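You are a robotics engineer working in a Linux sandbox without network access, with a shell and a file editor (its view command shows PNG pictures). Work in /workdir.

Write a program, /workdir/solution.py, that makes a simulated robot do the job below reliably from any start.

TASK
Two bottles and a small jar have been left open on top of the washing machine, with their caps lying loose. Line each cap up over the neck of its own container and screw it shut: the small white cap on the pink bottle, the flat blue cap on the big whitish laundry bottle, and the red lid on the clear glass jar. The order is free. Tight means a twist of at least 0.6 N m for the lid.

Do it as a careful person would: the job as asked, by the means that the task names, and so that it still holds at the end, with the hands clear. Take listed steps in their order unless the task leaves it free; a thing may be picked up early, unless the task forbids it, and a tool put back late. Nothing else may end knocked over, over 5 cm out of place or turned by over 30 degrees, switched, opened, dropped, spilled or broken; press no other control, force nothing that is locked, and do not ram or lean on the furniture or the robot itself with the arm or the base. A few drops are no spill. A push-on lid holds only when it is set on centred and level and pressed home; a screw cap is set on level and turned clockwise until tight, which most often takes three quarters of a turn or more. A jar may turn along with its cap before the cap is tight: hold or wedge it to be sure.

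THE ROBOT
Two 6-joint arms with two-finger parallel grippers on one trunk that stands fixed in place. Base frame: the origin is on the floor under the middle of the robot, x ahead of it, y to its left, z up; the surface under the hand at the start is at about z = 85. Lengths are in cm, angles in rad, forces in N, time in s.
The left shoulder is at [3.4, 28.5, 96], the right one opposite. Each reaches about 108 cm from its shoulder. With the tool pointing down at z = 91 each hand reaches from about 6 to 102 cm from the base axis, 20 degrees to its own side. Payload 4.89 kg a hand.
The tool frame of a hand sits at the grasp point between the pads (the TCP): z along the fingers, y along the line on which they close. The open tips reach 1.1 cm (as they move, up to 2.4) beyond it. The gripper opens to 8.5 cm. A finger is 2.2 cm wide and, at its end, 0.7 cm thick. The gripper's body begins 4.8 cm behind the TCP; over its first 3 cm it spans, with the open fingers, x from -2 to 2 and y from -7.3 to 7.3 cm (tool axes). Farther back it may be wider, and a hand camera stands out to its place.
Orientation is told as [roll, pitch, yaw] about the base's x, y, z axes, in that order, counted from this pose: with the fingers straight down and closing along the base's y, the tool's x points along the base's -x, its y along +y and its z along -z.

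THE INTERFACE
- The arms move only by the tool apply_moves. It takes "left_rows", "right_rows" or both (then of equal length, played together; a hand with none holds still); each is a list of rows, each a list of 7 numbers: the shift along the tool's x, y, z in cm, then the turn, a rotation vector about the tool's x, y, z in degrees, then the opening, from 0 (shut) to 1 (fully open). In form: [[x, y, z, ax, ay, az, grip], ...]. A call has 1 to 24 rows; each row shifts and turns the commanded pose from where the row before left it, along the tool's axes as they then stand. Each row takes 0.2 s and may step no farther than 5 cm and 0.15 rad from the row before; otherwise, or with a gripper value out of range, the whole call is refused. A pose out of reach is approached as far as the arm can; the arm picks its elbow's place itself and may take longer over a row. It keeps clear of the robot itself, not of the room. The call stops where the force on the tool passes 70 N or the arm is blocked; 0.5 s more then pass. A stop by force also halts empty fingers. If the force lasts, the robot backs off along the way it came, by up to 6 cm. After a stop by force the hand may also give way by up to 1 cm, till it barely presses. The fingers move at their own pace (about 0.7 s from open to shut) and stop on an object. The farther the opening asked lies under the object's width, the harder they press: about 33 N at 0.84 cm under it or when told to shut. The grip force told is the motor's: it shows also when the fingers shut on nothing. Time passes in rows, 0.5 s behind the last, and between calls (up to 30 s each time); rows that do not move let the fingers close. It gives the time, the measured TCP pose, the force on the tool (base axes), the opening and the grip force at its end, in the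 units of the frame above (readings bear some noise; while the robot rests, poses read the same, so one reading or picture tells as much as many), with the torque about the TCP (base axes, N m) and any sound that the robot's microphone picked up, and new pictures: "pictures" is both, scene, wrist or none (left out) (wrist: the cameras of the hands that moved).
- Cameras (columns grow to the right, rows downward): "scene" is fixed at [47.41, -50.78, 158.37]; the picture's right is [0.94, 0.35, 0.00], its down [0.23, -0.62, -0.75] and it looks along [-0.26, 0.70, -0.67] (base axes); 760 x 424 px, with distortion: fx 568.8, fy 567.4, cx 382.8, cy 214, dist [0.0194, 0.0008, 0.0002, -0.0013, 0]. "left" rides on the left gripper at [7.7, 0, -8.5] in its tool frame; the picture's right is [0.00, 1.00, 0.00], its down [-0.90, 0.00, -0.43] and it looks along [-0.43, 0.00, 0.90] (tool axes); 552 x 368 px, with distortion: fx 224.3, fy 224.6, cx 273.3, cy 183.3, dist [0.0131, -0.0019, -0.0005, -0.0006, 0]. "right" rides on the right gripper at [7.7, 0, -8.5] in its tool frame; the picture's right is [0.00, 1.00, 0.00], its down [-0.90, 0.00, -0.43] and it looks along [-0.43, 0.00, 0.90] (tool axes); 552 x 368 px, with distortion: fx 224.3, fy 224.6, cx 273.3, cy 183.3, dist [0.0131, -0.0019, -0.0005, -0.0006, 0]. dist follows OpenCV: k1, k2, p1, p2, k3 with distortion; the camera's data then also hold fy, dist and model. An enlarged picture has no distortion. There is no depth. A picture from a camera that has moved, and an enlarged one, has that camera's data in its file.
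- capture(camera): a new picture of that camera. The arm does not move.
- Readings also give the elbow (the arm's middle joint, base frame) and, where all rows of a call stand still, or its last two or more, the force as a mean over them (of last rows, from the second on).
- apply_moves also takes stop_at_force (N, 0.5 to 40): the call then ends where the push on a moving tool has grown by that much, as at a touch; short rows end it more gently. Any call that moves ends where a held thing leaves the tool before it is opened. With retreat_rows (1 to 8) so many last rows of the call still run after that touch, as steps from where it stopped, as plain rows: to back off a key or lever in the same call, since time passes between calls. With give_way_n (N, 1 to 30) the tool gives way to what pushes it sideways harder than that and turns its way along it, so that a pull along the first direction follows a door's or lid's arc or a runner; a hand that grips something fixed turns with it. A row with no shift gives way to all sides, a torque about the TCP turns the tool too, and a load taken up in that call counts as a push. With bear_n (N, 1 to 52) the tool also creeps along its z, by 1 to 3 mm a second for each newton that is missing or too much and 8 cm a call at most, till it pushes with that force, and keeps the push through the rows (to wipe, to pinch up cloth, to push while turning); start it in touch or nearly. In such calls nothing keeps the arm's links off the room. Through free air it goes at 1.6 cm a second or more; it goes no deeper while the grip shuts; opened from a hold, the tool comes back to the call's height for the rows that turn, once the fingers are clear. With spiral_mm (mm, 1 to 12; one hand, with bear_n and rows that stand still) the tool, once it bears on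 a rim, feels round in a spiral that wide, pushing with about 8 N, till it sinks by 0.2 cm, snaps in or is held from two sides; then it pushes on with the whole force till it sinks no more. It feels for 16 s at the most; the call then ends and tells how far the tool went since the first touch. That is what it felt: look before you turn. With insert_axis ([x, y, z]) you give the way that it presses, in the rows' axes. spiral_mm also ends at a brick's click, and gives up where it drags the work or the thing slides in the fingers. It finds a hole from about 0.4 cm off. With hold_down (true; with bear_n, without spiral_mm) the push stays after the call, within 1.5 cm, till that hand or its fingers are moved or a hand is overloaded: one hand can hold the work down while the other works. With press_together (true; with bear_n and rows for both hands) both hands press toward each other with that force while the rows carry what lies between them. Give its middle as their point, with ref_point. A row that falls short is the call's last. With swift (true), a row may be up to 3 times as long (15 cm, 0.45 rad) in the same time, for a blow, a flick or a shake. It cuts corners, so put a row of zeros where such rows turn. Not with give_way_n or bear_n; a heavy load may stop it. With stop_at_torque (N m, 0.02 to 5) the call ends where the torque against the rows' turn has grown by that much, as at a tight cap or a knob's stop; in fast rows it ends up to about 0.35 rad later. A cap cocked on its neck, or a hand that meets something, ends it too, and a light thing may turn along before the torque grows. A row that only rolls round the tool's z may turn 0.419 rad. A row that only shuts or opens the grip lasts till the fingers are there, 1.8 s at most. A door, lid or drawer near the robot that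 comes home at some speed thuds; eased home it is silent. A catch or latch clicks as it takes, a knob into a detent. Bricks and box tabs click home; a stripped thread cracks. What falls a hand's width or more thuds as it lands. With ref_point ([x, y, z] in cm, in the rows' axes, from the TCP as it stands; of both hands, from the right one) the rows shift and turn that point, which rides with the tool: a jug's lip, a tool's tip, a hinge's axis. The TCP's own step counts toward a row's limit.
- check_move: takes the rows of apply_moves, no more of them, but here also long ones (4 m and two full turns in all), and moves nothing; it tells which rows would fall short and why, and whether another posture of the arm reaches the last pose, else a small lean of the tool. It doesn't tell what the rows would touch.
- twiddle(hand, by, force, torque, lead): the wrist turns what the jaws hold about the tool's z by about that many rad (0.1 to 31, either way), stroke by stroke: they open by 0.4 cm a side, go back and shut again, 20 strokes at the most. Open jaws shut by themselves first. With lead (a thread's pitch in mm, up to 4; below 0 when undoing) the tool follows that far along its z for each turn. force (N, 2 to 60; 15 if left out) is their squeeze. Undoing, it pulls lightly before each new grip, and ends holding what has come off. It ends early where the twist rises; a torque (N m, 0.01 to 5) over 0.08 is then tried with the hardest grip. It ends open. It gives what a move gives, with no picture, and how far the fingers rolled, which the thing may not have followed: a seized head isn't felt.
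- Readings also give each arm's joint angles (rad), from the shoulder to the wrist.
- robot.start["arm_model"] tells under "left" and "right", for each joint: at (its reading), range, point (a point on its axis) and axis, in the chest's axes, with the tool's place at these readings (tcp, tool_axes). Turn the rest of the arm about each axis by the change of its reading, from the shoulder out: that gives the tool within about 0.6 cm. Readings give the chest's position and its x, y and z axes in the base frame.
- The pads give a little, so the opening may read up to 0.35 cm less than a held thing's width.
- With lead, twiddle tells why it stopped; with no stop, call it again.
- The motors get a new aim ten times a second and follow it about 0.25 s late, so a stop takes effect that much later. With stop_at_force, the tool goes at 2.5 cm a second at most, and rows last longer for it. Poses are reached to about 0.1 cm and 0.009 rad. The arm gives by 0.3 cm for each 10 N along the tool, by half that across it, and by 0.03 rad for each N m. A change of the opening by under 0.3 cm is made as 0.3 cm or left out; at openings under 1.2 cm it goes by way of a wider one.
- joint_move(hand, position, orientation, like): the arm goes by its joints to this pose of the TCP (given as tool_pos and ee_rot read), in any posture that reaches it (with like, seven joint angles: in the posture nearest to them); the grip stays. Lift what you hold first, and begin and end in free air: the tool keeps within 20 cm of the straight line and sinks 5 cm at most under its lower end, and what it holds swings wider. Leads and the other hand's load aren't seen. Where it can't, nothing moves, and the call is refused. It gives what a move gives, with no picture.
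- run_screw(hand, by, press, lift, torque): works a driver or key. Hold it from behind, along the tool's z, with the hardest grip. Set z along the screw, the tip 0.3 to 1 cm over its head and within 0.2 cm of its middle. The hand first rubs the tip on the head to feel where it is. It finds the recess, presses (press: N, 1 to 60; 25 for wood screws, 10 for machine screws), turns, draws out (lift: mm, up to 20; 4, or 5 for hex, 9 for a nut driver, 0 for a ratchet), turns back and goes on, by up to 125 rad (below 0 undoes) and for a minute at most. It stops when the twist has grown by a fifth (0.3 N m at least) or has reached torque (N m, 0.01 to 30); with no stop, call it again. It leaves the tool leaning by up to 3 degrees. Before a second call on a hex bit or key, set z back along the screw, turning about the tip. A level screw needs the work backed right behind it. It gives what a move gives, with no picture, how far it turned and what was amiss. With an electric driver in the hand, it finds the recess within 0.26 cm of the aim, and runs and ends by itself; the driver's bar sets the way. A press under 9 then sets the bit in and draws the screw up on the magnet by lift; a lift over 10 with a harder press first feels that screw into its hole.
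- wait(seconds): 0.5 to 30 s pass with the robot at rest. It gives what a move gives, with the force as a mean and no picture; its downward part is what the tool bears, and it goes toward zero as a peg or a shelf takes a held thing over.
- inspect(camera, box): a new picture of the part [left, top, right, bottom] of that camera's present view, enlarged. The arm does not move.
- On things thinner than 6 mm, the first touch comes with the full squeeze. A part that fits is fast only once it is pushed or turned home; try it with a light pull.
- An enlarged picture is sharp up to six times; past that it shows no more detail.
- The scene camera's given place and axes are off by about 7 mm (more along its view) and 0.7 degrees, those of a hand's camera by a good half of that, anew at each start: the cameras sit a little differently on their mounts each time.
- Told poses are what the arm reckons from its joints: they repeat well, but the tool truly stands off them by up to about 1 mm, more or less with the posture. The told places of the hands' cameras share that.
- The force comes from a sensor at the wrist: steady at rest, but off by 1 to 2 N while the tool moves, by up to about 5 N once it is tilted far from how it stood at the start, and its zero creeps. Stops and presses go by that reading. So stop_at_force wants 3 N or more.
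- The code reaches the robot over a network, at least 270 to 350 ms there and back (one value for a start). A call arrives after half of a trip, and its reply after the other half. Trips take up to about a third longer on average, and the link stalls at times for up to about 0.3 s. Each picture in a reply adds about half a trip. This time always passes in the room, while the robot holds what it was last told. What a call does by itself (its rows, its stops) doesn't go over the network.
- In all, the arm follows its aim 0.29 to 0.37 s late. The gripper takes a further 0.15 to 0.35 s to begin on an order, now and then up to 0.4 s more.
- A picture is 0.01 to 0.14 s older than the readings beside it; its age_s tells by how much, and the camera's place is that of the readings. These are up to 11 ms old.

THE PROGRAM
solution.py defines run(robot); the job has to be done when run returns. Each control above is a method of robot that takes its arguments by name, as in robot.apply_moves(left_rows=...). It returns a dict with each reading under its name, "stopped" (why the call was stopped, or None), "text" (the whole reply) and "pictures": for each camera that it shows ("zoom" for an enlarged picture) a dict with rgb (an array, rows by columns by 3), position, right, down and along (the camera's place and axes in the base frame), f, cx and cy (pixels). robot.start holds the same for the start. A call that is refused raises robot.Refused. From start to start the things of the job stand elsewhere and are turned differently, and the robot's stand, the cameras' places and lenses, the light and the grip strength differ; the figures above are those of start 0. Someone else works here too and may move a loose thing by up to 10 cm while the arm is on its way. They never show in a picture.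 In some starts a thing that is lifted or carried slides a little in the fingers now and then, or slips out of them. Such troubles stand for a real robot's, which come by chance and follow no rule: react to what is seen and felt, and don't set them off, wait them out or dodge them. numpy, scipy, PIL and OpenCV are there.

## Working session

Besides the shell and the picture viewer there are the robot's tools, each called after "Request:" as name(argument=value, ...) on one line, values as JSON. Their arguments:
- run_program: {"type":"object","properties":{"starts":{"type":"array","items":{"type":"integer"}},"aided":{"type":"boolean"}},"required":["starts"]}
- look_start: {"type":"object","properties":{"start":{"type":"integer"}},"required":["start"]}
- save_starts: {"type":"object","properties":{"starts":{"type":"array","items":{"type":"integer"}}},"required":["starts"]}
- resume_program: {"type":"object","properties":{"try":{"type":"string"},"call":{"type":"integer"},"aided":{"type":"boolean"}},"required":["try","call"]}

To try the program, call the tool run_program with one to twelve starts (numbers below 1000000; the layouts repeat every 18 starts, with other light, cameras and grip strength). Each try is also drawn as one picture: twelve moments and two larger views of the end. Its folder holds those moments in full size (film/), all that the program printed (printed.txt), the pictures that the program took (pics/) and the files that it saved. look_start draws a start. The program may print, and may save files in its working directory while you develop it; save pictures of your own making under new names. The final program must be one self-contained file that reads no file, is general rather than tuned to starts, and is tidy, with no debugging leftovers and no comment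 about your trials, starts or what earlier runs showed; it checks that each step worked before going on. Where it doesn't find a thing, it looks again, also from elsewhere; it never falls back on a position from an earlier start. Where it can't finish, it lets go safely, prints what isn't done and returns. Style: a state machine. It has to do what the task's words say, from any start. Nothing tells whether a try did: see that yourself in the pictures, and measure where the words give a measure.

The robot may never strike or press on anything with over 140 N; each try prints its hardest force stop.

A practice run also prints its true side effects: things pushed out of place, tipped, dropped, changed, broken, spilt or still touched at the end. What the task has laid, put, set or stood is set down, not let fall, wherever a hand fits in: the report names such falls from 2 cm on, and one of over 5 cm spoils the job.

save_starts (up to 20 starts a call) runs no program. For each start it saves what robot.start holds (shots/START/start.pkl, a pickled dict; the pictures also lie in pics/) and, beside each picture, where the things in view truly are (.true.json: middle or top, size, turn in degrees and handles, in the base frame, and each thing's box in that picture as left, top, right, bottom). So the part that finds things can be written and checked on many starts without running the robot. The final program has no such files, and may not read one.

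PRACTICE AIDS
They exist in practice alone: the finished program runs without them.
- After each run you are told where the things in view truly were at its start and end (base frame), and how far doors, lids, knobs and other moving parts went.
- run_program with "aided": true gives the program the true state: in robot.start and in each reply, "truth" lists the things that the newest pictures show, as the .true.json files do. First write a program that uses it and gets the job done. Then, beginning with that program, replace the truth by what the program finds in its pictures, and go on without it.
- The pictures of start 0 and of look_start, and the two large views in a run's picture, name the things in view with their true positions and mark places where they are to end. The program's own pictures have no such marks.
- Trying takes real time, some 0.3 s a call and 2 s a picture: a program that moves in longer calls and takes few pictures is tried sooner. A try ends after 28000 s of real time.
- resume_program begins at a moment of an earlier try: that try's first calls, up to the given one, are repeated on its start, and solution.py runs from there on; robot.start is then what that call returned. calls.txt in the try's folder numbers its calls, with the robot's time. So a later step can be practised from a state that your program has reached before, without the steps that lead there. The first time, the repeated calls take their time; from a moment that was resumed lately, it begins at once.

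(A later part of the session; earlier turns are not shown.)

```bash
cd /workdir && cat dev/p2_planning.py
```

```text
# -------------------------------------------------------------------- planning

TABLE_OVERLAP = 0.5      # the spheres that cover a hand stand out from it by this much
WORK_MARGIN = 1.0        # least gap to other things at slow, checked poses
TRAVEL_MARGIN = 2.5
HAND_MARGIN = 0.25       # least gap between the two grippers at work
STAND_OFF = 8.0          # a holding hand closes in from this far back
CARRY_HEIGHT = 0.4       # open containers are moved just clear of the top
HOVER = 3.0              # a hand waits this far above the place where it works on a cap
TIP_GAP = 0.25           # finger tips stay this far above a cap's lower edge
CAP_SEATED = 0.65        # a cap's top over the rim when it is set on
CAP_TIGHT = 0.38         # and when it is screwed down
FINGER_PLAY = 1.2        # the opening beyond a cap's width between strokes
PICK_PLAY = 2.0          # and when it is picked up
YAWS = np.arange(-180, 180, 7.5)
LEAST_STROKE = 45.0

# The hands' axes as they face each other, with their jaws crosswise, to hand a cap over.
FACING = {"left": attitude(-97.0, 40.0) @ turn("z", -100.0)}
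FACING["right"] = FACING["left"] @ turn("x", 180.0) @ turn("z", 90.0)


@dataclass(frozen=True)
class Hold:
    """A way to hold a thing that stands on the top."""
    thing: Thing
    hand: str
    azimuth: float
    dip: float
    camera_up: bool

    def axes(self):
        return attitude(self.azimuth, self.dip, self.camera_up)

    @property
    def opening(self):
        return min(OPEN, 2 * self.thing.radius + 2.6)

    def position(self, xy, back=0.0):
        return at_height(xy, self.thing.hold_height) - (self.thing.hold_ahead + back) * self.axes[:, 2]


@dataclass
class Plan:
    """How a thing is held and where it is to stand; with a job, its cap is screwed on there."""
    hold: Hold
    source: np.ndarray
    spot: np.ndarray
    job: Job = None
    stroke: tuple = ()   # the turning hand's yaw at the start and the end of a stroke

    @property
    def turner(self):
        return OTHER[self.hold.hand]

    @property
    def carries(self):
        return apart(self.source, self.spot) > 0


def grip_height(cap, top):
    """Height of the TCP that takes a cap whose top is at this height."""
    return top - cap.height + TIP_GAP + tip_reach(2 * cap.radius)


def cap_spheres(cap, depth):
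    """A held cap whose near face lies this far beyond the TCP, as rows of x, y, z, radius in the tool frame."""
    centres = (cap.radius - 0.8) * ring(8) + (depth + cap.height / 2) * UP
    return np.column_stack([centres, np.full(len(centres), 0.9)])


def turning_poses(job, xy, yaws):
    """The turning hand's lowest and highest place above a container, and its axes at each yaw."""
    height = grip_height(job.cap, job.rim + CAP_SEATED)
    positions = np.array([[at_height(xy, height - 0.3)], [at_height(xy, height + HOVER)]])
    return positions, np.array([attitude(yaw) for yaw in yaws])


@functools.lru_cache(maxsize=None)
def hand_gaps(job, dip, camera_up):
    """The gap between the two grippers for each yaw in YAWS, counted from the hold's azimuth."""
    hold = Hold(job.container, "", 0.0, dip, camera_up)
    holder, turner = hand_spheres(2 * job.container.radius), hand_spheres(2 * job.cap.radius + FINGER_PLAY)
    positions, axes = turning_poses(job, (0, 0), YAWS)
    return gaps_to((positions[0] + turner[:, :3] @ np.swapaxes(axes, -1, -2), turner[:, 3]),
                   (hold.position((0, 0)) + holder[:, :3] @ hold.axes.T, holder[:, 3])).min(axis=-1)


def longest_run(flags):
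    """First and last index of the longest run of true values."""
    turns = np.flatnonzero(np.diff(np.concatenate([[0], flags, [0]]))).reshape(-1, 2)
    return max(turns - (0, 1), key=np.ptp, default=(0, 0))


@dataclass
class Planner:
    """Answers where the arms can go among the things on the top."""
    arms: dict
    room: Room
    places: dict
    parked: dict                      # each arm's body while it waits
    failed: frozenset = frozenset()   # holds that did not work

    def supposing(self, thing, xy):
        return replace(self, places={**self.places, thing: xy})

    def gaps(self, body, skip=(), other=None):
        """The gap from each sphere to the room, the things and the other arm; negative inside the top."""
        centres, radii = body
        gaps = np.where(centres[..., 2] - radii > TOP_Z - TABLE_OVERLAP, self.room.distance(centres), -10.0)
        low = centres[..., 2] < TOP_Z + 32.0
        points, low_gaps = centres[low], gaps[low]
        for thing, xy in self.places.items():
            if thing not in skip:
                low_gaps = np.minimum(low_gaps, thing_distance(points, thing, xy))
        gaps[low] = low_gaps
        return np.minimum(gaps - radii, arm_gaps(body, other)) if other else gaps - radii

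    def pose_clearance(self, hand, position, axes, width, skip=(), other=None, load=()):
        """The clearance of tool poses; negative where the arm cannot take them."""
        arm = self.arms[hand]
        joints = arm.inverse(position, axes)
        reached = arm.allows(joints)
        gaps = np.full(reached.shape, -10.0)
        if reached.any():
            gaps[reached] = self.gaps(arm.spheres(joints[reached], width, load), skip, other).min(axis=-1)
        return gaps

    def body(self, hand, position, axes, width):
        arm = self.arms[hand]
        return arm.spheres(arm.inverse(position, axes), width)

    # ---- holding and moving things

    def hold_clearance(self, holds, stations):
        """Least gap of each hold (all of one hand on one thing) over stations of (xy, distance back)."""
        if not holds:
            return np.zeros(0)
        first = holds[0]
        axes = np.array([hold.axes for hold in holds])[:, None]
        crossings = np.array([at_height(xy, first.thing.hold_height) for xy, _ in stations])
        backs = np.array([[first.thing.hold_ahead + back] for _, back in stations])
        return self.pose_clearance(first.hand, crossings - backs * axes[..., 2], axes, first.opening,
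                                   [first.thing], self.parked[OTHER[first.hand]]).min(axis=1)

    def holds(self, thing, hand):
        """The holds that can close in on a thing where it stands, and their clearances."""
        holds = [Hold(thing, hand, azimuth, dip, camera_up)
                 for azimuth in YAWS for dip in thing.hold_dips for camera_up in (False, True)[:1 + (dip < 90)]]
        gaps = self.hold_clearance(holds, [(self.places[thing], part * STAND_OFF) for part in (0.0, 0.5, 1.0)])
        usable = [gap >= WORK_MARGIN and hold not in self.failed for hold, gap in zip(holds, gaps)]
        return list(itertools.compress(holds, usable)), gaps[usable]

    def carry_clearance(self, holds, spot):
        """Least gap of each hold on the straight way to a spot and as it leaves there."""
        start = self.places[holds[0].thing]
        way = np.linspace(start, spot, int(apart(start, spot) / 3.5) + 2)[1:]
        return self.hold_clearance(holds, [(xy, 0.0) for xy in way] + [(spot, STAND_OFF / 2), (spot, STAND_OFF)])

    def elbow_room(self, thing, spots):
        """The gap from a thing at each spot to the nearest other thing."""
        gaps = [apart(spots, xy) - thing.radius - other.radius for other, xy in self.places.items() if other != thing]
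        return np.min([*gaps, np.full(spots.shape[:-1], 14.0)], axis=0)

    def free_way(self, thing, spots):
        """Whether a thing passes the others on its straight way to each spot."""
        gaps = self.elbow_room(thing, np.linspace(self.places[thing], spots, 16))
        return np.all(gaps >= np.minimum(WORK_MARGIN, gaps[0]), axis=0)

    def spots_near(self, thing, distances):
        """Spots at these distances that a thing can be moved to in a straight line."""
        spots = self.places[thing] + np.vstack([distance * ring(18)[:, :2] for distance in distances])
        return spots[self.room.on_top(spots, thing.radius + 3.0) & self.free_way(thing, spots)]

    def shift(self, thing, spots, wanted=lambda planner: True):
        """A plan to move a thing to the first of these spots that it can get to and where it is wanted."""
        usable = [(holds, gaps) for holds, gaps in (self.holds(thing, hand) for hand in HANDS) if holds]
        tried = 0
        for spot in spots if usable else ():
            rated = [(min(gap, 3.0) + hold.dip / 200, hold) for holds, gaps in usable
                     for hold, gap in zip(holds, np.minimum(gaps, self.carry_clearance(holds, spot)))
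                     if gap >= WORK_MARGIN]
            if rated and wanted(self.supposing(thing, spot)):
                return Plan(max(rated, key=lambda item: item[0])[1], self.places[thing], spot)
            tried += bool(rated)
            if tried > 40:
                break
        return None

    def shift_aside(self, thing, wanted):
        """A plan to move a thing to a roomy spot near the robot."""
        spots = self.spots_near(thing, (4.0, 7.0, 10.0, 14.0, 18.0, 23.0))
        marks = self.elbow_room(thing, spots) - 0.2 * apart(spots, self.places[thing]) - 0.3 * np.abs(spots[:, 0] - 46)
        return self.shift(thing, spots[np.argsort(-marks)], wanted)

    def put_back(self, thing, home):
        """A plan to move a thing to where it stood, or next to that."""
        spots = home + np.vstack([(0, 0), *(distance * ring(8)[:, :2] for distance in (1.0, 2.0))])
        return self.shift(thing, spots[self.free_way(thing, spots)])

    def make_room(self, job):
        """A plan that clears the way for a job: moves its cap, its container or a neighbour."""
        def cap_is_free(planner):
            return any(planner.pick_yaws(job.cap, hand, self.parked[OTHER[hand]], 2.0) for hand in HANDS)

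        if job.cap in self.places and not cap_is_free(self):
            cramped, plan = job.cap, self.shift_aside(job.cap, cap_is_free)
        else:
            cramped, plan = job.container, self.shift_aside(job.container, lambda planner: planner.capping(job, ()))
        xy = self.places[cramped]
        for other in sorted(self.places, key=lambda other: apart(self.places[other], xy)):
            distance = apart(self.places[other], xy)
            if not plan and other.hold_dips and 0 < distance < 22:
                plan = self.shift_aside(other, lambda planner: apart(planner.places[other], xy) > distance + 5)
        return plan

    # ---- turning caps

    def yaws_above(self, hand, xy):
        """The yaws that a hand above xy can take, in clockwise order."""
        arm = self.arms[hand]
        middle = -np.degrees(arm.inverse(at_height(xy, 15.0), attitude(0.0))[5]) * arm.mirror[1]
        return 7.5 * np.round(middle / 7.5) + np.arange(165.0, -166.0, -7.5)

    def pick_yaws(self, cap, hand, other=None, margin=WORK_MARGIN, liked=None):
        """Yaws at which a hand can take a cap from the top, the roomiest near the liked one first."""
        xy = self.places[cap]
        yaws = self.yaws_above(hand, xy)
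        positions = np.array([[at_height(xy, grip_height(cap, cap.height) + rise)] for rise in (0.0, HOVER)])
        axes = np.array([attitude(yaw) for yaw in yaws])
        gaps = self.pose_clearance(hand, positions, axes, 2 * cap.radius + PICK_PLAY, [cap], other).min(axis=0)
        order = np.argsort(np.abs(yaws - (np.median(yaws) if liked is None else liked)) / 150 - np.minimum(gaps, 3.0))
        return [yaws[i] for i in order if gaps[i] >= margin]

    def resting_pose(self, cap, hand, other, near):
        """The nearest roomy spot where a hand can set a cap down, and its yaw there."""
        spots = np.array([near + distance * way[:2] for distance in range(0, 40, 4) for way in ring(12)])
        for spot in spots[self.room.on_top(spots, 6.0) & (self.elbow_room(cap, spots) >= 4.0)]:
            for yaw in self.supposing(cap, spot).pick_yaws(cap, hand, other, TRAVEL_MARGIN):
                return spot, yaw
        return None

    def meeting_point(self):
        """The lowest point at which the hands can face each other."""
        for z, y, x in itertools.product(range(114, 132, 4), (0, -8, -16), (44, 38)):
            point = np.array([x, y, z], float)
            if all(self.pose_clearance(hand, point - np.outer((1.7, 7.0), axes[:, 2]), axes, OPEN).min() >= TRAVEL_MARGIN
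                   for hand, axes in FACING.items()):
                return point
        return None

    def peek_pose(self, plan, other, margin, liked=0.0):
        """A pose beside a neck, or well above it, from which the turning hand sees it past the cap that it holds."""
        job, yaws = plan.job, np.arange(plan.stroke[1], plan.stroke[0] + 1.0, 7.5)
        axes, radius = np.array([attitude(yaw) for yaw in yaws]), job.cap.radius
        above = at_height(self.places[job.container], grip_height(job.cap, job.rim + CAP_SEATED) + HOVER)
        offsets = np.linspace(-(radius + 1.3) * axes[..., 0], (3.6 * radius - 0.7) * UP, 4)
        gaps = self.pose_clearance(plan.turner, above + np.array([offsets / 2, offsets]), axes, 2 * radius,
                                   [job.container], other, [cap_spheres(job.cap, grip_height(job.cap, 0.0))]).min(axis=0)
        middle = np.median(self.yaws_above(plan.turner, plan.spot))
        liked = middle + (liked - middle + 180) % 360 - 180
        marks = np.minimum(gaps, 2.5) - np.abs(yaws - liked) / 150 - 0.08 * offsets[..., 2]
        rise, yaw = np.unravel_index(np.where(gaps >= margin, marks, -np.inf).argmax(), gaps.shape)
        return (above + offsets[rise, yaw], axes[yaw]) if gaps[rise, yaw] >= margin else None

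    def best_stroke(self, job, hold, yaws, gaps):
        """The best stroke beside a hold: its margin, a mark for its length, and its yaws."""
        between = np.interp(yaws - hold.azimuth, YAWS, hand_gaps(job, hold.dip, hold.camera_up), period=360)
        for margin in (2.5, 1.7, WORK_MARGIN):
            first, last = longest_run((gaps >= margin) & (between >= HAND_MARGIN * margin / WORK_MARGIN))
            if yaws[first] - yaws[last] >= LEAST_STROKE:
                return margin, min(yaws[first] - yaws[last], 150.0) / 150.0, (yaws[first], yaws[last])
        return None

    def capping(self, job, distances=(3.0, 5.5, 8.0, 11.0, 14.0, 18.0)):
        """The best plan to shut a container; the holding hand moves it only where that gains room."""
        thing, rated = job.container, []
        spots = [self.places[thing], *(self.spots_near(thing, distances) if distances else ())]
        for hand in HANDS:
            if job.cap in self.places and not self.pick_yaws(job.cap, OTHER[hand]):
                continue
            holds, gaps = self.holds(thing, hand)
            beside = [hand_gaps(job, hold.dip, hold.camera_up).max() >= HAND_MARGIN for hold in holds]
            holds, gaps = list(itertools.compress(holds, beside)), gaps[beside]
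            for spot in spots if holds else ():
                yaws = self.yaws_above(OTHER[hand], spot)
                turning = self.pose_clearance(OTHER[hand], *turning_poses(job, spot, yaws),
                                              2 * job.cap.radius + FINGER_PLAY, [thing]).min(axis=0)
                if np.sum(turning >= WORK_MARGIN) * 7.5 <= LEAST_STROKE:
                    continue
                moved = apart(spot, spots[0])
                for hold, gap in zip(holds, np.minimum(gaps, self.carry_clearance(holds, spot))):
                    stroke = gap >= WORK_MARGIN and self.best_stroke(job, hold, yaws, turning)
                    if stroke:
                        mark = min(gap, stroke[0]) + 0.6 * stroke[1] - 0.03 * moved - 0.6 * (moved > 0)
                        rated.append((mark, Plan(hold, spots[0], spot, job, stroke[2])))
        rated.sort(key=lambda item: -item[0])
        best = rated[:30] + rated[30::len(rated) // 40 + 1]
        return next((plan for _, plan in best if self.arms_fit(plan)), None)

    def arms_fit(self, plan):
        """Whether the turning arm passes the holding arm, at the container and at the loose cap."""
        hold, job = plan.hold, plan.job
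        holder = self.body(hold.hand, hold.position(plan.spot), hold.axes, 2 * job.container.radius)
        poses = turning_poses(job, plan.spot, np.linspace(*plan.stroke, 7))
        centres, radii = self.body(plan.turner, *poses, 2 * job.cap.radius + FINGER_PLAY)
        links = radii > 4.0
        gap = min(arm_gaps((centres[..., links, :], radii[links]), holder).min(),
                  arm_gaps((centres, radii), (holder[0][links], holder[1][links])).min())
        moved = self.supposing(job.container, plan.spot)
        return (gap >= WORK_MARGIN and moved.peek_pose(plan, holder, WORK_MARGIN)
                and (job.cap not in self.places or moved.pick_yaws(job.cap, plan.turner, holder)))

    # ---- looking

    def viewpoints(self, hand, joints, thing, mark, other, keep_off):
        """Tool poses from which a hand's camera sees a thing past the other arm, the best first."""
        arm, target = self.arms[hand], at_height(self.places[thing], mark.height)
        choices = np.array(list(itertools.product(range(-180, 180, 30), (90, 70, 50), (18, 25, 33, 42))), float)
        axes = np.array([attitude(azimuth, dip) for azimuth, dip, _ in choices])
        eyes = target - choices[:, 2:] * (axes @ (-0.26, 0.0, 0.97))
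        positions = eyes - axes @ CAMERA_PLACE
        lines = np.linspace(eyes[:, None], target + mark.radii[0] * ring(4), 30, axis=1)[:, 4:]
        lines = lines.reshape(len(eyes), -1, 3)
        free = ((self.pose_clearance(hand, positions, axes, OPEN, other=keep_off) >= TRAVEL_MARGIN + 0.5)
                & (self.gaps((lines, np.zeros(lines.shape[1])), [thing], other).min(axis=-1) >= 0.2))
        costs = choices[:, 2] - 0.3 * choices[:, 1] + 4.0 * apart(arm.inverse(positions, axes), joints)
        return [(positions[i], axes[i]) for i in np.argsort(costs) if free[i]]

    # ---- travel

    def route(self, hand, start, goal, width, load, other):
        """Joint angles to pass through from start to goal, or None."""
        ends = np.array([start, goal])
        for margin, taper, tries in ((TRAVEL_MARGIN, 0.15, 200), (1.3, 0.04, 1200)):
            router = Router(self, self.arms[hand], ends, (width, load), other, margin, taper)
            route = router.search(tries)
            if route:
                return router.shortened(route)
        return None


class Router:
    """Grows a tree of free moves from each end of a route until the two meet."""

    LEVERS = np.array([55.0, 55.0, 40.0, 25.0, 22.0, 9.0])   # cm for each joint's radian
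    chance = np.random.default_rng(0)

    def __init__(self, planner, arm, ends, hand, other, margin, taper):
        self.planner, self.arm, self.ends, self.hand, self.other = planner, arm, ends, hand, other
        self.margin, self.taper = margin, taper
        self.end_centres, self.end_gaps = self.centres_and_gaps(ends)

    def centres_and_gaps(self, joints):
        centres, radii = body = self.arm.spheres(joints, *self.hand)
        return centres, np.minimum(self.planner.gaps(body, other=self.other), centres[..., 2] - radii - TOP_Z + 1.0)

    def free(self, joints):
        """Whether poses keep the margin, which tapers off toward an end that lies in close quarters."""
        centres, gaps = self.centres_and_gaps(joints)
        tapered = np.min(self.end_gaps - 0.25 + self.taper * apart(centres[:, None], self.end_centres), axis=1)
        reached = self.arm.allows(joints) | (cdist(joints, self.ends).min(axis=1) < 0.2)
        return reached & np.all(gaps >= np.minimum(tapered, self.margin), axis=-1)

    def length(self, start, end):
        return apart(start * self.LEVERS, end * self.LEVERS)

    def advance(self, start, end):
        """How far the straight way is free, and whether that is all of it."""
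        way = np.linspace(start, end, int(self.length(start, end) / 1.2) + 2)
        for first in range(1, len(way), 16):
            free = self.free(way[first:first + 16])
            if not free.all():
                return way[(first + free.argmin()) * 3 // 4 - 1 if first + free.argmin() > 1 else 0], False
        return end, True

    def grow(self, tree, target):
        """Extends the nearest branch of a tree, a list of routes from its root, toward a target."""
        branch = tree[np.argmin(self.length(np.array([branch[-1] for branch in tree]), target))]
        tip, arrived = self.advance(branch[-1], target)
        if not arrived and self.length(tip, branch[-1]) < 1.0:
            return None, False
        tree.append([*branch, tip])
        return tree[-1], arrived

    def stray(self, joints, toward):
        """A pose at random near another: mostly higher, farther back and turned toward a third."""
        position, axes = self.arm.forward(joints)
        size, share = self.chance.choice([3.0, 7.0, 14.0]), self.chance.choice([0.0, self.chance.random()])
        position = position + size * (self.chance.normal(0, 0.6, 3) + 0.7 * UP - 0.4 * axes[:, 2] - (0.2, 0, 0))
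        spin = share * Rotation.from_matrix(axes.T @ self.arm.forward(toward)[1]).as_rotvec()
        return self.arm.inverse(position, axes @ Rotation.from_rotvec(spin + self.chance.normal(0, size / 80, 3)).as_matrix())

    def search(self, tries):
        if self.end_gaps[1].min() < -0.2:
            return None
        if self.advance(*self.ends)[1]:
            return list(self.ends)
        trees = [[[end]] for end in self.ends]
        for attempt in range(tries):
            side = attempt % 2
            tree, other_tree = trees[side], trees[1 - side]
            target = self.stray(tree[self.chance.integers(len(tree))][-1], self.ends[1 - side])
            branch, _ = self.grow(tree, target)
            other_branch, met = self.grow(other_tree, branch[-1]) if branch else (None, False)
            if met:
                return (branch + other_branch[-2::-1])[::1 - 2 * side]
        return None

    def shortened(self, route):
        """The route with its corners left out or drawn in wherever that is free."""
        for pull in (0.6, 0.4, 0.25):
            corner = 1
            while corner < len(route) - 1:
                before, after = route[corner - 1], route[corner + 1]
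                if self.advance(before, after)[1]:
                    del route[corner]
                    continue
                for toward in (before + after) / 2, before, after:
                    drawn = route[corner] + pull * (toward - route[corner])
                    if self.advance(before, drawn)[1] and self.advance(drawn, after)[1]:
                        route[corner] = drawn
                        break
                corner += 1
        return route
```

```bash
cd /workdir && cat dev/p3_driver.py dev/p4_seeing.py
```

```text
# ---------------------------------------------------------------------- moving

class Trouble(Exception):
    """A step did not work out."""


class Mishap(Trouble):
    """A thing was moved or has slipped, which is no fault of the plan."""


class Driver:
    """Turns tool poses into the robot's rows and keeps its latest readings."""

    def __init__(self, robot):
        self.robot = robot
        self.reading = robot.start
        self.arms = {hand: Arm(hand, robot.start) for hand in HANDS}
        self.opening = dict.fromkeys(HANDS, OPEN)
        self.sunk = dict.fromkeys(HANDS, 0.0)   # how far a hand's aim lies beyond it after pressing

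    def position(self, hand):
        return np.array(self.reading[f"{hand}_tool_pos"])

    def axes(self, hand):
        return Rotation.from_euler("xyz", self.reading[f"{hand}_ee_rot"]).as_matrix() @ FINGERS_DOWN

    def yaw(self, hand):
        return np.degrees(self.reading[f"{hand}_ee_rot"][2])

    def joints(self, hand):
        return self.arms[hand].inverse(self.position(hand), self.axes(hand))

    def width(self, hand):
        return self.reading[f"{hand}_grip_width"]

    def twist(self, hand):
        """The torque with which the work resists a clockwise turn."""
        return self.reading[f"{hand}_torque"][2]

    def body(self, hand):
        return self.arms[hand].spheres(self.joints(hand), self.width(hand))

    def holds(self, hand, thing):
        return self.opening[hand] == 0 and abs(self.width(hand) + 0.15 - 2 * thing.radius) < 0.55

    def send(self, hand, rows, **options):
        """Plays rows of shift and turn; tells why they were stopped, if they were."""
        grip = self.opening[hand] / OPEN
        rows = [[*map(float, row), grip] for row in rows]
        for first in range(0, len(rows), 24):
            self.reading = self.robot.apply_moves(**{f"{hand}_rows": rows[first:first + 24]}, **options)
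            if self.reading["stopped"]:
                return self.reading["stopped"]
        return None

    def press(self, hand, rows, force, **options):
        """Plays rows while the hand presses along its fingers."""
        stopped = self.send(hand, rows, bear_n=force, **options)
        self.sunk[hand] = 0.0 if stopped else 0.05 * force
        return stopped

    def follow(self, hand, positions, attitudes, **options):
        axes, rows = self.axes(hand), []
        position, self.sunk[hand] = self.position(hand) + self.sunk[hand] * axes[:, 2], 0.0
        for next_position, next_axes in zip(positions, attitudes):
            spin = Rotation.from_matrix(axes.T @ next_axes).as_rotvec(degrees=True)
            rows.append([*axes.T @ (next_position - position), *spin])
            position, axes = next_position, next_axes
        return self.send(hand, rows, **options)

    def line(self, hand, position, axes, step=2.0, **options):
        """A straight move in steps of at most this length."""
        start, start_axes = self.position(hand), self.axes(hand)
        spin = Rotation.from_matrix(start_axes.T @ axes).as_rotvec()
        count = int(max(apart(position, start) / step, np.linalg.norm(spin) / 0.12)) + 1
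        parts = np.arange(1, count + 1)[:, None] / count
        attitudes = start_axes @ Rotation.from_rotvec(parts * spin).as_matrix()
        return self.follow(hand, start + parts * (position - start), attitudes, **options)

    def miss(self, hand, position, axes):
        """How far a hand is from a pose, a radian counting as 12 cm."""
        angle = Rotation.from_matrix(self.axes(hand).T @ axes).magnitude()
        return max(apart(self.position(hand), position), 12 * angle)

    def check_arrival(self, hand, position, axes, stopped):
        if stopped and "left the tool" in stopped:
            raise Mishap(f"what the {hand} hand held has slipped out")
        if stopped or self.miss(hand, position, axes) > 0.9:
            raise Trouble(f"the {hand} hand did not get to its place ({stopped or 'it fell short'})")

    def move(self, hand, position, axes, **options):
        """A straight move that has to arrive."""
        self.check_arrival(hand, position, axes, self.line(hand, position, axes, **options))

    def settle(self, hand, position, axes):
        """A short move, made good once if it ends more than a millimetre off."""
        for _ in range(2):
            if self.miss(hand, position, axes) > 0.1:
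                self.move(hand, position, axes, step=1.0)

    def along(self, hand, route):
        """Follows a route of joint angles, pausing at its corners."""
        arm, fine = self.arms[hand], np.linspace(0, 1, 200)
        for start, end in zip(route, route[1:]):
            positions, attitudes = arm.forward(start + fine[:, None] * (end - start))
            spins = Rotation.from_matrix(np.swapaxes(attitudes[:-1], 1, 2) @ attitudes[1:]).magnitude()
            effort = np.cumsum(np.maximum(apart(positions[1:], positions[:-1]) / 3.0, spins / 0.13) + 1e-9)
            count = int(effort[-1]) + 1
            parts = np.interp(np.arange(1, count + 1) / count, effort / effort[-1], fine[1:])
            positions, attitudes = arm.forward(start + parts[:, None] * (end - start))
            self.check_arrival(hand, positions[-1], attitudes[-1], self.follow(hand, positions, attitudes))

    def grip(self, hand, opening):
        if opening != self.opening[hand]:
            self.opening[hand] = opening
            self.send(hand, [np.zeros(6)])

    def clasp(self, hand, thing):
        self.grip(hand, 0.0)
        if not self.holds(hand, thing):
            raise Trouble(f"the {hand} hand closed to {self.width(hand)} cm, not on the {thing.name}")


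# ---------------------------------------------------------------------- seeing

CELL = 0.25
GRID = np.stack(np.meshgrid(np.arange(14.0, 92.0, CELL), np.arange(-44.0, 58.0, CELL), indexing="ij"), axis=-1)
CAP_WALL = 0.2
AGREED = 0.7         # sightings of one thing lie within this of each other
ROUGHLY_AGREED = 1.8  # or this, until the cameras are calibrated
CLEAR_PART = 0.575   # the upper part of a hand's picture, which its fingers leave free


class Camera:
    """A pinhole camera, and its pose once the error of its mount is allowed for."""

    def __init__(self, picture):
        self.focal = np.array([picture["f"], picture.get("fy", picture["f"])])
        self.centre = np.array([picture["cx"], picture["cy"]])
        self.size = np.array(picture["rgb"].shape[1::-1])
        self.told_position = np.array(picture["position"], float)
        self.told_axes = np.array([picture["right"], picture["down"], picture["along"]], float).T
        self.correct(np.zeros(6))

    def correct(self, error):
        self.position = self.told_position + self.told_axes @ error[:3]
        self.axes = self.told_axes @ Rotation.from_rotvec(error[3:]).as_matrix()

    def project(self, points):
        local = (points - self.position) @ self.axes
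        return local[..., :2] / np.maximum(local[..., 2:], 1e-3) * self.focal + self.centre

    def cast(self, rays, height):
        """Where rays, given in the camera's axes, meet the level at this height."""
        rays = rays @ self.axes.T
        return self.position[:2] + rays[..., :2] * (TOP_Z + height - self.position[2]) / rays[..., 2:]


@dataclass
class Sighting:
    """A thing's first circle, as one picture shows it."""
    hand: str
    camera: Camera
    mark: Mark
    ray: np.ndarray    # from the camera to the circle's middle, in the camera's axes
    scale: float       # its size against the size expected
    cover: float       # the part of it that shows

    @property
    def xy(self):
        return self.camera.cast(self.ray, self.mark.height)

    @property
    def direction(self):
        return unit(self.camera.axes @ self.ray)


class View(Camera):
    """A hand camera's picture with its edges."""

    def __init__(self, hand, picture, error):
        super().__init__(picture)
        self.correct(error)
        self.hand = hand
        rgb = picture["rgb"]
        if "dist" in picture:
            matrix = np.array([[self.focal[0], 0, self.centre[0]], [0, self.focal[1], self.centre[1]], [0, 0, 1]])
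            maps = cv2.initUndistortRectifyMap(
                matrix, np.array(picture["dist"], float), None, matrix, rgb.shape[1::-1], cv2.CV_32FC1)
            rgb = cv2.remap(rgb, *maps, cv2.INTER_CUBIC, borderMode=cv2.BORDER_REPLICATE)
        self.lab = cv2.GaussianBlur(cv2.cvtColor(rgb.astype(np.float32) / 255, cv2.COLOR_RGB2Lab), (0, 0), 1.0)
        colours = self.lab.reshape(-1, 3)
        self.white = np.median(colours[colours[:, 0] >= np.median(colours[:, 0])], axis=0)
        self.edge_ends, self.edge_weights = self._edges()

    def _edges(self):
        """Bits of edge one pixel long: the rays to both ends, and how far each stands out of the grain."""
        tensor = np.sum((cv2.Scharr(self.lab, -1, 1, 0) + 1j * cv2.Scharr(self.lab, -1, 0, 1)) ** 2, axis=-1)
        slope = np.sqrt(np.abs(tensor)).astype(np.float32) / 32
        normals = np.dstack([np.cos(np.angle(tensor) / 2), np.sin(np.angle(tensor) / 2)]).astype(np.float32)
        pixels = np.dstack(np.indices(slope.shape, dtype=np.float32)[::-1])
        before, after = (cv2.remap(slope, pixels + side * normals, None, cv2.INTER_LINEAR) for side in (-1, 1))
        grain = max(np.median(slope), 0.08)
        crest = (slope >= before) & (slope > after) & (slope > 2.5 * grain)
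        crest[:2] = crest[-2:] = crest[:, :2] = crest[:, -2:] = False
        slope, before, after, normals = slope[crest], before[crest], after[crest], normals[crest]
        middles = pixels[crest] + normals * (0.5 * (before - after) / (before - 2 * slope + after))[:, None]
        halves = normals[:, ::-1] * (-0.5, 0.5)
        ends = (np.array([middles - halves, middles + halves]) - self.centre) / self.focal
        return np.pad(ends, ((0, 0), (0, 0), (0, 1)), constant_values=1.0), np.clip((slope / grain - 2) / 3, 0, 1)

    def edges_on(self, mark):
        """The edges laid on each circle's level: places, outward normals, shares of the circle, its number.

        Edges may face either way on the first circle.  Of the others only the near half counts.
        """
        steep = unit(self.edge_ends[0] @ self.axes.T)[:, 2] < -0.3
        parts = []
        for number, (radius, height) in enumerate(mark.circles):
            first, second = self.cast(self.edge_ends[:, steep], height)
            shares = self.edge_weights[steep] * apart(first, second) / (2 * np.pi * radius)
            normals = unit(second - first)[:, ::-1] * (-1, 1)
            normals *= np.sign(dot(normals, self.position[:2] - first))[:, None]
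            for side in (1,) if number else (1, -1):
                parts.append(((first + second) / 2, side * normals, shares, np.full(len(shares), number)))
        return [np.concatenate(part) for part in zip(*parts)]

    @staticmethod
    def votes(mark, edges, first_cell, cell, shape):
        """For each cell, the share of the circles whose edges point to it as their middle."""
        places, normals, shares, numbers = edges
        cells = (places - mark.radii[numbers, None] * normals - first_cell) / cell + 0.5
        return np.histogram2d(*cells.T, shape, [(0, shape[0]), (0, shape[1])], weights=shares)[0]

    def colours(self, points):
        """Lab colours, counted from white, at a 2-D array of points; NaN outside the picture."""
        pixels = self.project(points).astype(np.float32)
        return cv2.remap(self.lab, pixels, None, cv2.INTER_LINEAR, borderValue=(np.nan,) * 3) - self.white

    def level_colours(self, height):
        return self.colours(np.dstack([GRID, np.full(GRID.shape[:2], TOP_Z + height)]))

    def likeness(self, mark):
        """How much each cell of GRID looks like the middle of this mark."""
        votes = self.votes(mark, self.edges_on(mark), GRID[0, 0], CELL, GRID.shape[:2])
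        circles = 2 * np.pi * (cv2.GaussianBlur(votes, (0, 0), 1.0) - cv2.GaussianBlur(votes, (0, 0), 4.0))
        colours = self.level_colours(mark.height)
        tinted = np.all((colours > mark.least) & (colours < mark.most), axis=-1)
        likeness = np.maximum(circles, 0) * cv2.blur(tinted.astype(float), (5, 5))
        return cv2.GaussianBlur(cv2.dilate(likeness, np.ones((3, 3))), (0, 0), 1.2)

    def fit(self, mark, guess, reach):
        """The best fit of the mark's circles to the edges, with their middle within reach of a guess."""
        edges = self.edges_on(mark)
        near = apart(edges[0], guess) < mark.radii.max() + 1.5 * reach
        edges = [part[near] for part in edges]
        offsets = np.arange(-reach, reach, 0.05)
        grid = guess + np.stack(np.meshgrid(offsets, offsets, indexing="ij"), axis=-1)
        votes = cv2.GaussianBlur(self.votes(mark, edges, grid[0, 0], 0.05, grid.shape[:2]), (0, 0), 2.0)
        fits = [self._refine(mark, edges, middle) for middle in itertools.islice(peaks(votes, grid, 0.35), 5)]
        return max(fits, key=lambda fit: fit[0])[1]

    def _refine(self, mark, edges, middle):
        """Draws the circles to the edges near them; gives a merit and the sighting."""
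        places, normals, shares, numbers = edges
        radii, scale = mark.radii[numbers], 1.0
        for tolerance in (0.2, 0.15, 0.1, 0.08, 0.06, 0.06):
            outward = unit(places - middle)
            misses = apart(places, middle) - scale * radii
            weights = shares * (dot(outward, normals) > 0.94) * np.maximum(1 - (misses / tolerance) ** 2, 0) ** 2
            terms = np.column_stack([outward, radii])
            stiffness = terms.T @ (terms * weights[:, None]) + 0.005 * np.eye(3)
            step = np.linalg.solve(stiffness, terms.T @ (weights * misses))
            middle, scale = middle + step[:2], scale + step[2]
        covers = [circle_cover(outward, shares * (weights > 0) * (numbers == n)) for n in range(len(mark.circles))]
        clutter = shares[(numbers == 0) & (misses < -0.2 * radii)].sum() / 2
        ray = (at_height(middle, mark.height) - self.position) @ self.axes
        merit = covers[0] + 0.6 * sum(covers[1:]) - 0.3 * min(clutter, 1.0) - 2 * abs(scale - 1)
        return merit, Sighting(self.hand, self, mark, ray, scale, covers[0])

    def find(self, mark, guess, reach, tinted=True):
        """A sighting of the whole mark near a guess, or None; unless tinted, its colour does not count."""
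        sighting = self.fit(mark, guess, reach)
        inside = at_height(sighting.xy, mark.height) + 0.55 * mark.radii[0] * ring(16)
        colour = np.median(self.colours(inside[None])[0], axis=0)
        if tinted and not np.all((colour > mark.least) & (colour < mark.most)):
            return None
        return sighting if sighting.cover > 0.55 and abs(sighting.scale - 1) < 0.08 else None

    def shows_hollow(self, sighting):
        """Whether a cap that was sighted lies upside down: then the inner edge of its wall shows all round."""
        radius = sighting.scale * sighting.mark.radii[0] - CAP_WALL
        places, normals, shares, _ = self.edges_on(replace(sighting.mark, circles=((radius, sighting.mark.height),)))
        outward = unit(places - sighting.xy)
        on_circle = (dot(outward, normals) > 0.94) & (np.abs(apart(places, sighting.xy) - radius) < 0.09)
        return circle_cover(outward, shares * on_circle) > 0.5


def circle_cover(outward, shares):
    """The part of a circle that bits of edge cover, from their directions and their shares of it."""
    sectors = np.histogram(np.arctan2(outward[:, 1], outward[:, 0]), 36, (-np.pi, np.pi), weights=shares)[0]
    return np.minimum(1.3 * 36 * sectors, 1).mean()


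def peaks(values, grid, spacing, least=-1.0):
    """The places of a map's peaks, the highest first."""
    values = values.copy()
    while values.max() > least:
        place = grid[np.unravel_index(values.argmax(), values.shape)]
        values[apart(grid, place) < spacing] = least
        yield place


def likely_places(views, mark):
    """The two places that look most like this mark in all the views together."""
    yield from itertools.islice(peaks(sum(view.likeness(mark) for view in views), GRID, 3.0, 0.12), 2)


def find_room(views):
    """Finds the washer's top as a rectangle of known size with darker ground all round it."""
    steps = np.zeros((2, *GRID.shape[:2]))
    for view in views:
        lightness = view.level_colours(0.0)[..., 0]
        for axis in (0, 1):
            rise = np.roll(lightness, -2, axis) - np.roll(lightness, 2, axis)
            steps[axis] += np.nan_to_num(np.tanh(rise / 10))
    depth, width = np.round(np.array(Room.SIZE) / CELL).astype(int)
    along_y, along_x = np.cumsum(steps[0], axis=1), np.cumsum(steps[1], axis=0)
    ends, sides = along_y[:, width:] - along_y[:, :-width], along_x[depth:] - along_x[:-depth]
    match = ends[:-depth] - ends[depth:] + sides[:, :-width] - sides[:, width:]
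    return Room(GRID[np.unravel_index(match.argmax(), match.shape)])


class Eyes:
    """The two hand cameras."""

    def __init__(self, driver):
        self.driver = driver
        self.errors = {hand: np.zeros(6) for hand in HANDS}
        self.cameras = {hand: Camera(driver.reading["pictures"][hand]) for hand in HANDS}
        self.mounts = {}
        self.early_views = []   # taken before the calibration, which corrects them
        self.calibrated = False
        for hand, camera in self.cameras.items():
            axes = driver.axes(hand)
            self.mounts[hand] = (camera.position - driver.position(hand)) @ axes, axes.T @ camera.axes

    def camera(self, hand):
        """A hand's camera where it stands now."""
        camera, (position, axes) = self.cameras[hand], self.mounts[hand]
        camera.told_position = self.driver.position(hand) + self.driver.axes(hand) @ position
        camera.told_axes = self.driver.axes(hand) @ axes
        camera.correct(self.errors[hand])
        return camera

    def faces(self, hand, point):
        """Whether a point is well inside the picture and is seen from above."""
        camera = self.camera(hand)
        across, down = camera.project(point) / camera.size
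        distance = apart(point, camera.position)
        in_picture = 0.07 < across < 0.93 and 0.05 < down < (0.75 if abs(across - 0.5) < 0.1 else CLEAR_PART)
        return in_picture and distance < 75.0 and camera.position[2] - point[2] > 0.47 * distance

    def view(self, hand, picture):
        view = View(hand, picture, self.errors[hand])
        if not self.calibrated:
            self.early_views.append(view)
        return view

    def overview(self, hand):
        picture = self.driver.robot.capture(camera=hand)["pictures"][hand]
        clear = picture["rgb"][:int(CLEAR_PART * len(picture["rgb"]))]
        return self.view(hand, {**picture, "rgb": clear})

    def close_up(self, hand, point, span=4.5):
        """An enlarged view of what lies within span of a point."""
        camera = self.camera(hand)
        depth = max(dot(point - camera.position, camera.axes[:, 2]), 1.0)
        half = np.clip(camera.focal[0] * span / depth, 31, camera.size[1] / 2)
        middle = np.clip(camera.project(point), half, camera.size - half)
        box = [int(edge) for edge in (*(middle - half), *(middle + half))]
        return self.view(hand, self.driver.robot.inspect(camera=hand, box=box)["pictures"]["zoom"])

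    def find(self, hand, mark, guess, reach=1.5):
        """A sighting of a mark near a guess; None if it is not there or the camera does not face it."""
        point = at_height(guess, mark.height)
        return self.close_up(hand, point).find(mark, guess, reach) if self.faces(hand, point) else None

    def calibrate(self, groups):
        """Sets the mounts' errors so that the sightings in each group, all of one thing, agree."""
        def misses(errors):
            rows = [errors / np.tile([0.3, 0.3, 0.3, 0.005, 0.005, 0.005], 2)]
            self.errors = dict(zip(HANDS, errors.reshape(2, 6)))
            for view in self.early_views:
                view.correct(self.errors[view.hand])
            for group in filter(None, groups):
                places = np.array([sighting.xy for sighting in group])
                rows.append((places - places.mean(axis=0)).ravel() / 0.04)
                for sighting, xy in zip(group, places):
                    distance = apart(at_height(xy, sighting.mark.height), sighting.camera.position)
                    scale = sighting.scale * distance / np.linalg.norm(sighting.ray)
                    rows.append([(scale - 1) * sighting.mark.radii[0] / 0.03])
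            return np.concatenate(rows)

        misses(least_squares(misses, np.zeros(12), loss="soft_l1", x_scale="jac").x)
        self.calibrated = True


class Search:
    """The search for one thing, over the pictures from several lookouts."""

    def __init__(self, eyes, mark, known):
        self.eyes, self.mark, self.known = eyes, mark, known
        self.sightings = []

    def look(self, hand, views):
        """Looks closely where the thing was last seen and where the views hint at it."""
        guesses = [sighting.xy for sighting in self.sightings[-1:]] + ([] if self.known is None else [self.known])
        tried = []
        for guess in itertools.chain(guesses, likely_places(views, self.mark)):
            if all(apart(guess, other) > 2.0 for other in tried):
                tried.append(guess)
                sighting = self.eyes.find(hand, self.mark, guess, 2.5)
                self.sightings += [sighting] if sighting else []
                if sighting and any(sighting is witness for witness in self.witnesses()):
                    return

    def witnesses(self):
        """The most sightings that agree on a place: the known one, or one seen from different directions."""
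        def convincing(group):
            directions = np.array([sighting.direction for sighting in group])
            return (np.min(directions @ directions.T) < np.cos(np.radians(15.0))
                    or self.known is not None and apart(self.known, group[0].xy) < 0.8)

        tolerance = AGREED if self.eyes.calibrated else ROUGHLY_AGREED
        groups = [[other for other in self.sightings if apart(other.xy, sighting.xy) < tolerance]
                  for sighting in self.sightings]
        return max(filter(convincing, groups), key=len, default=[])
```

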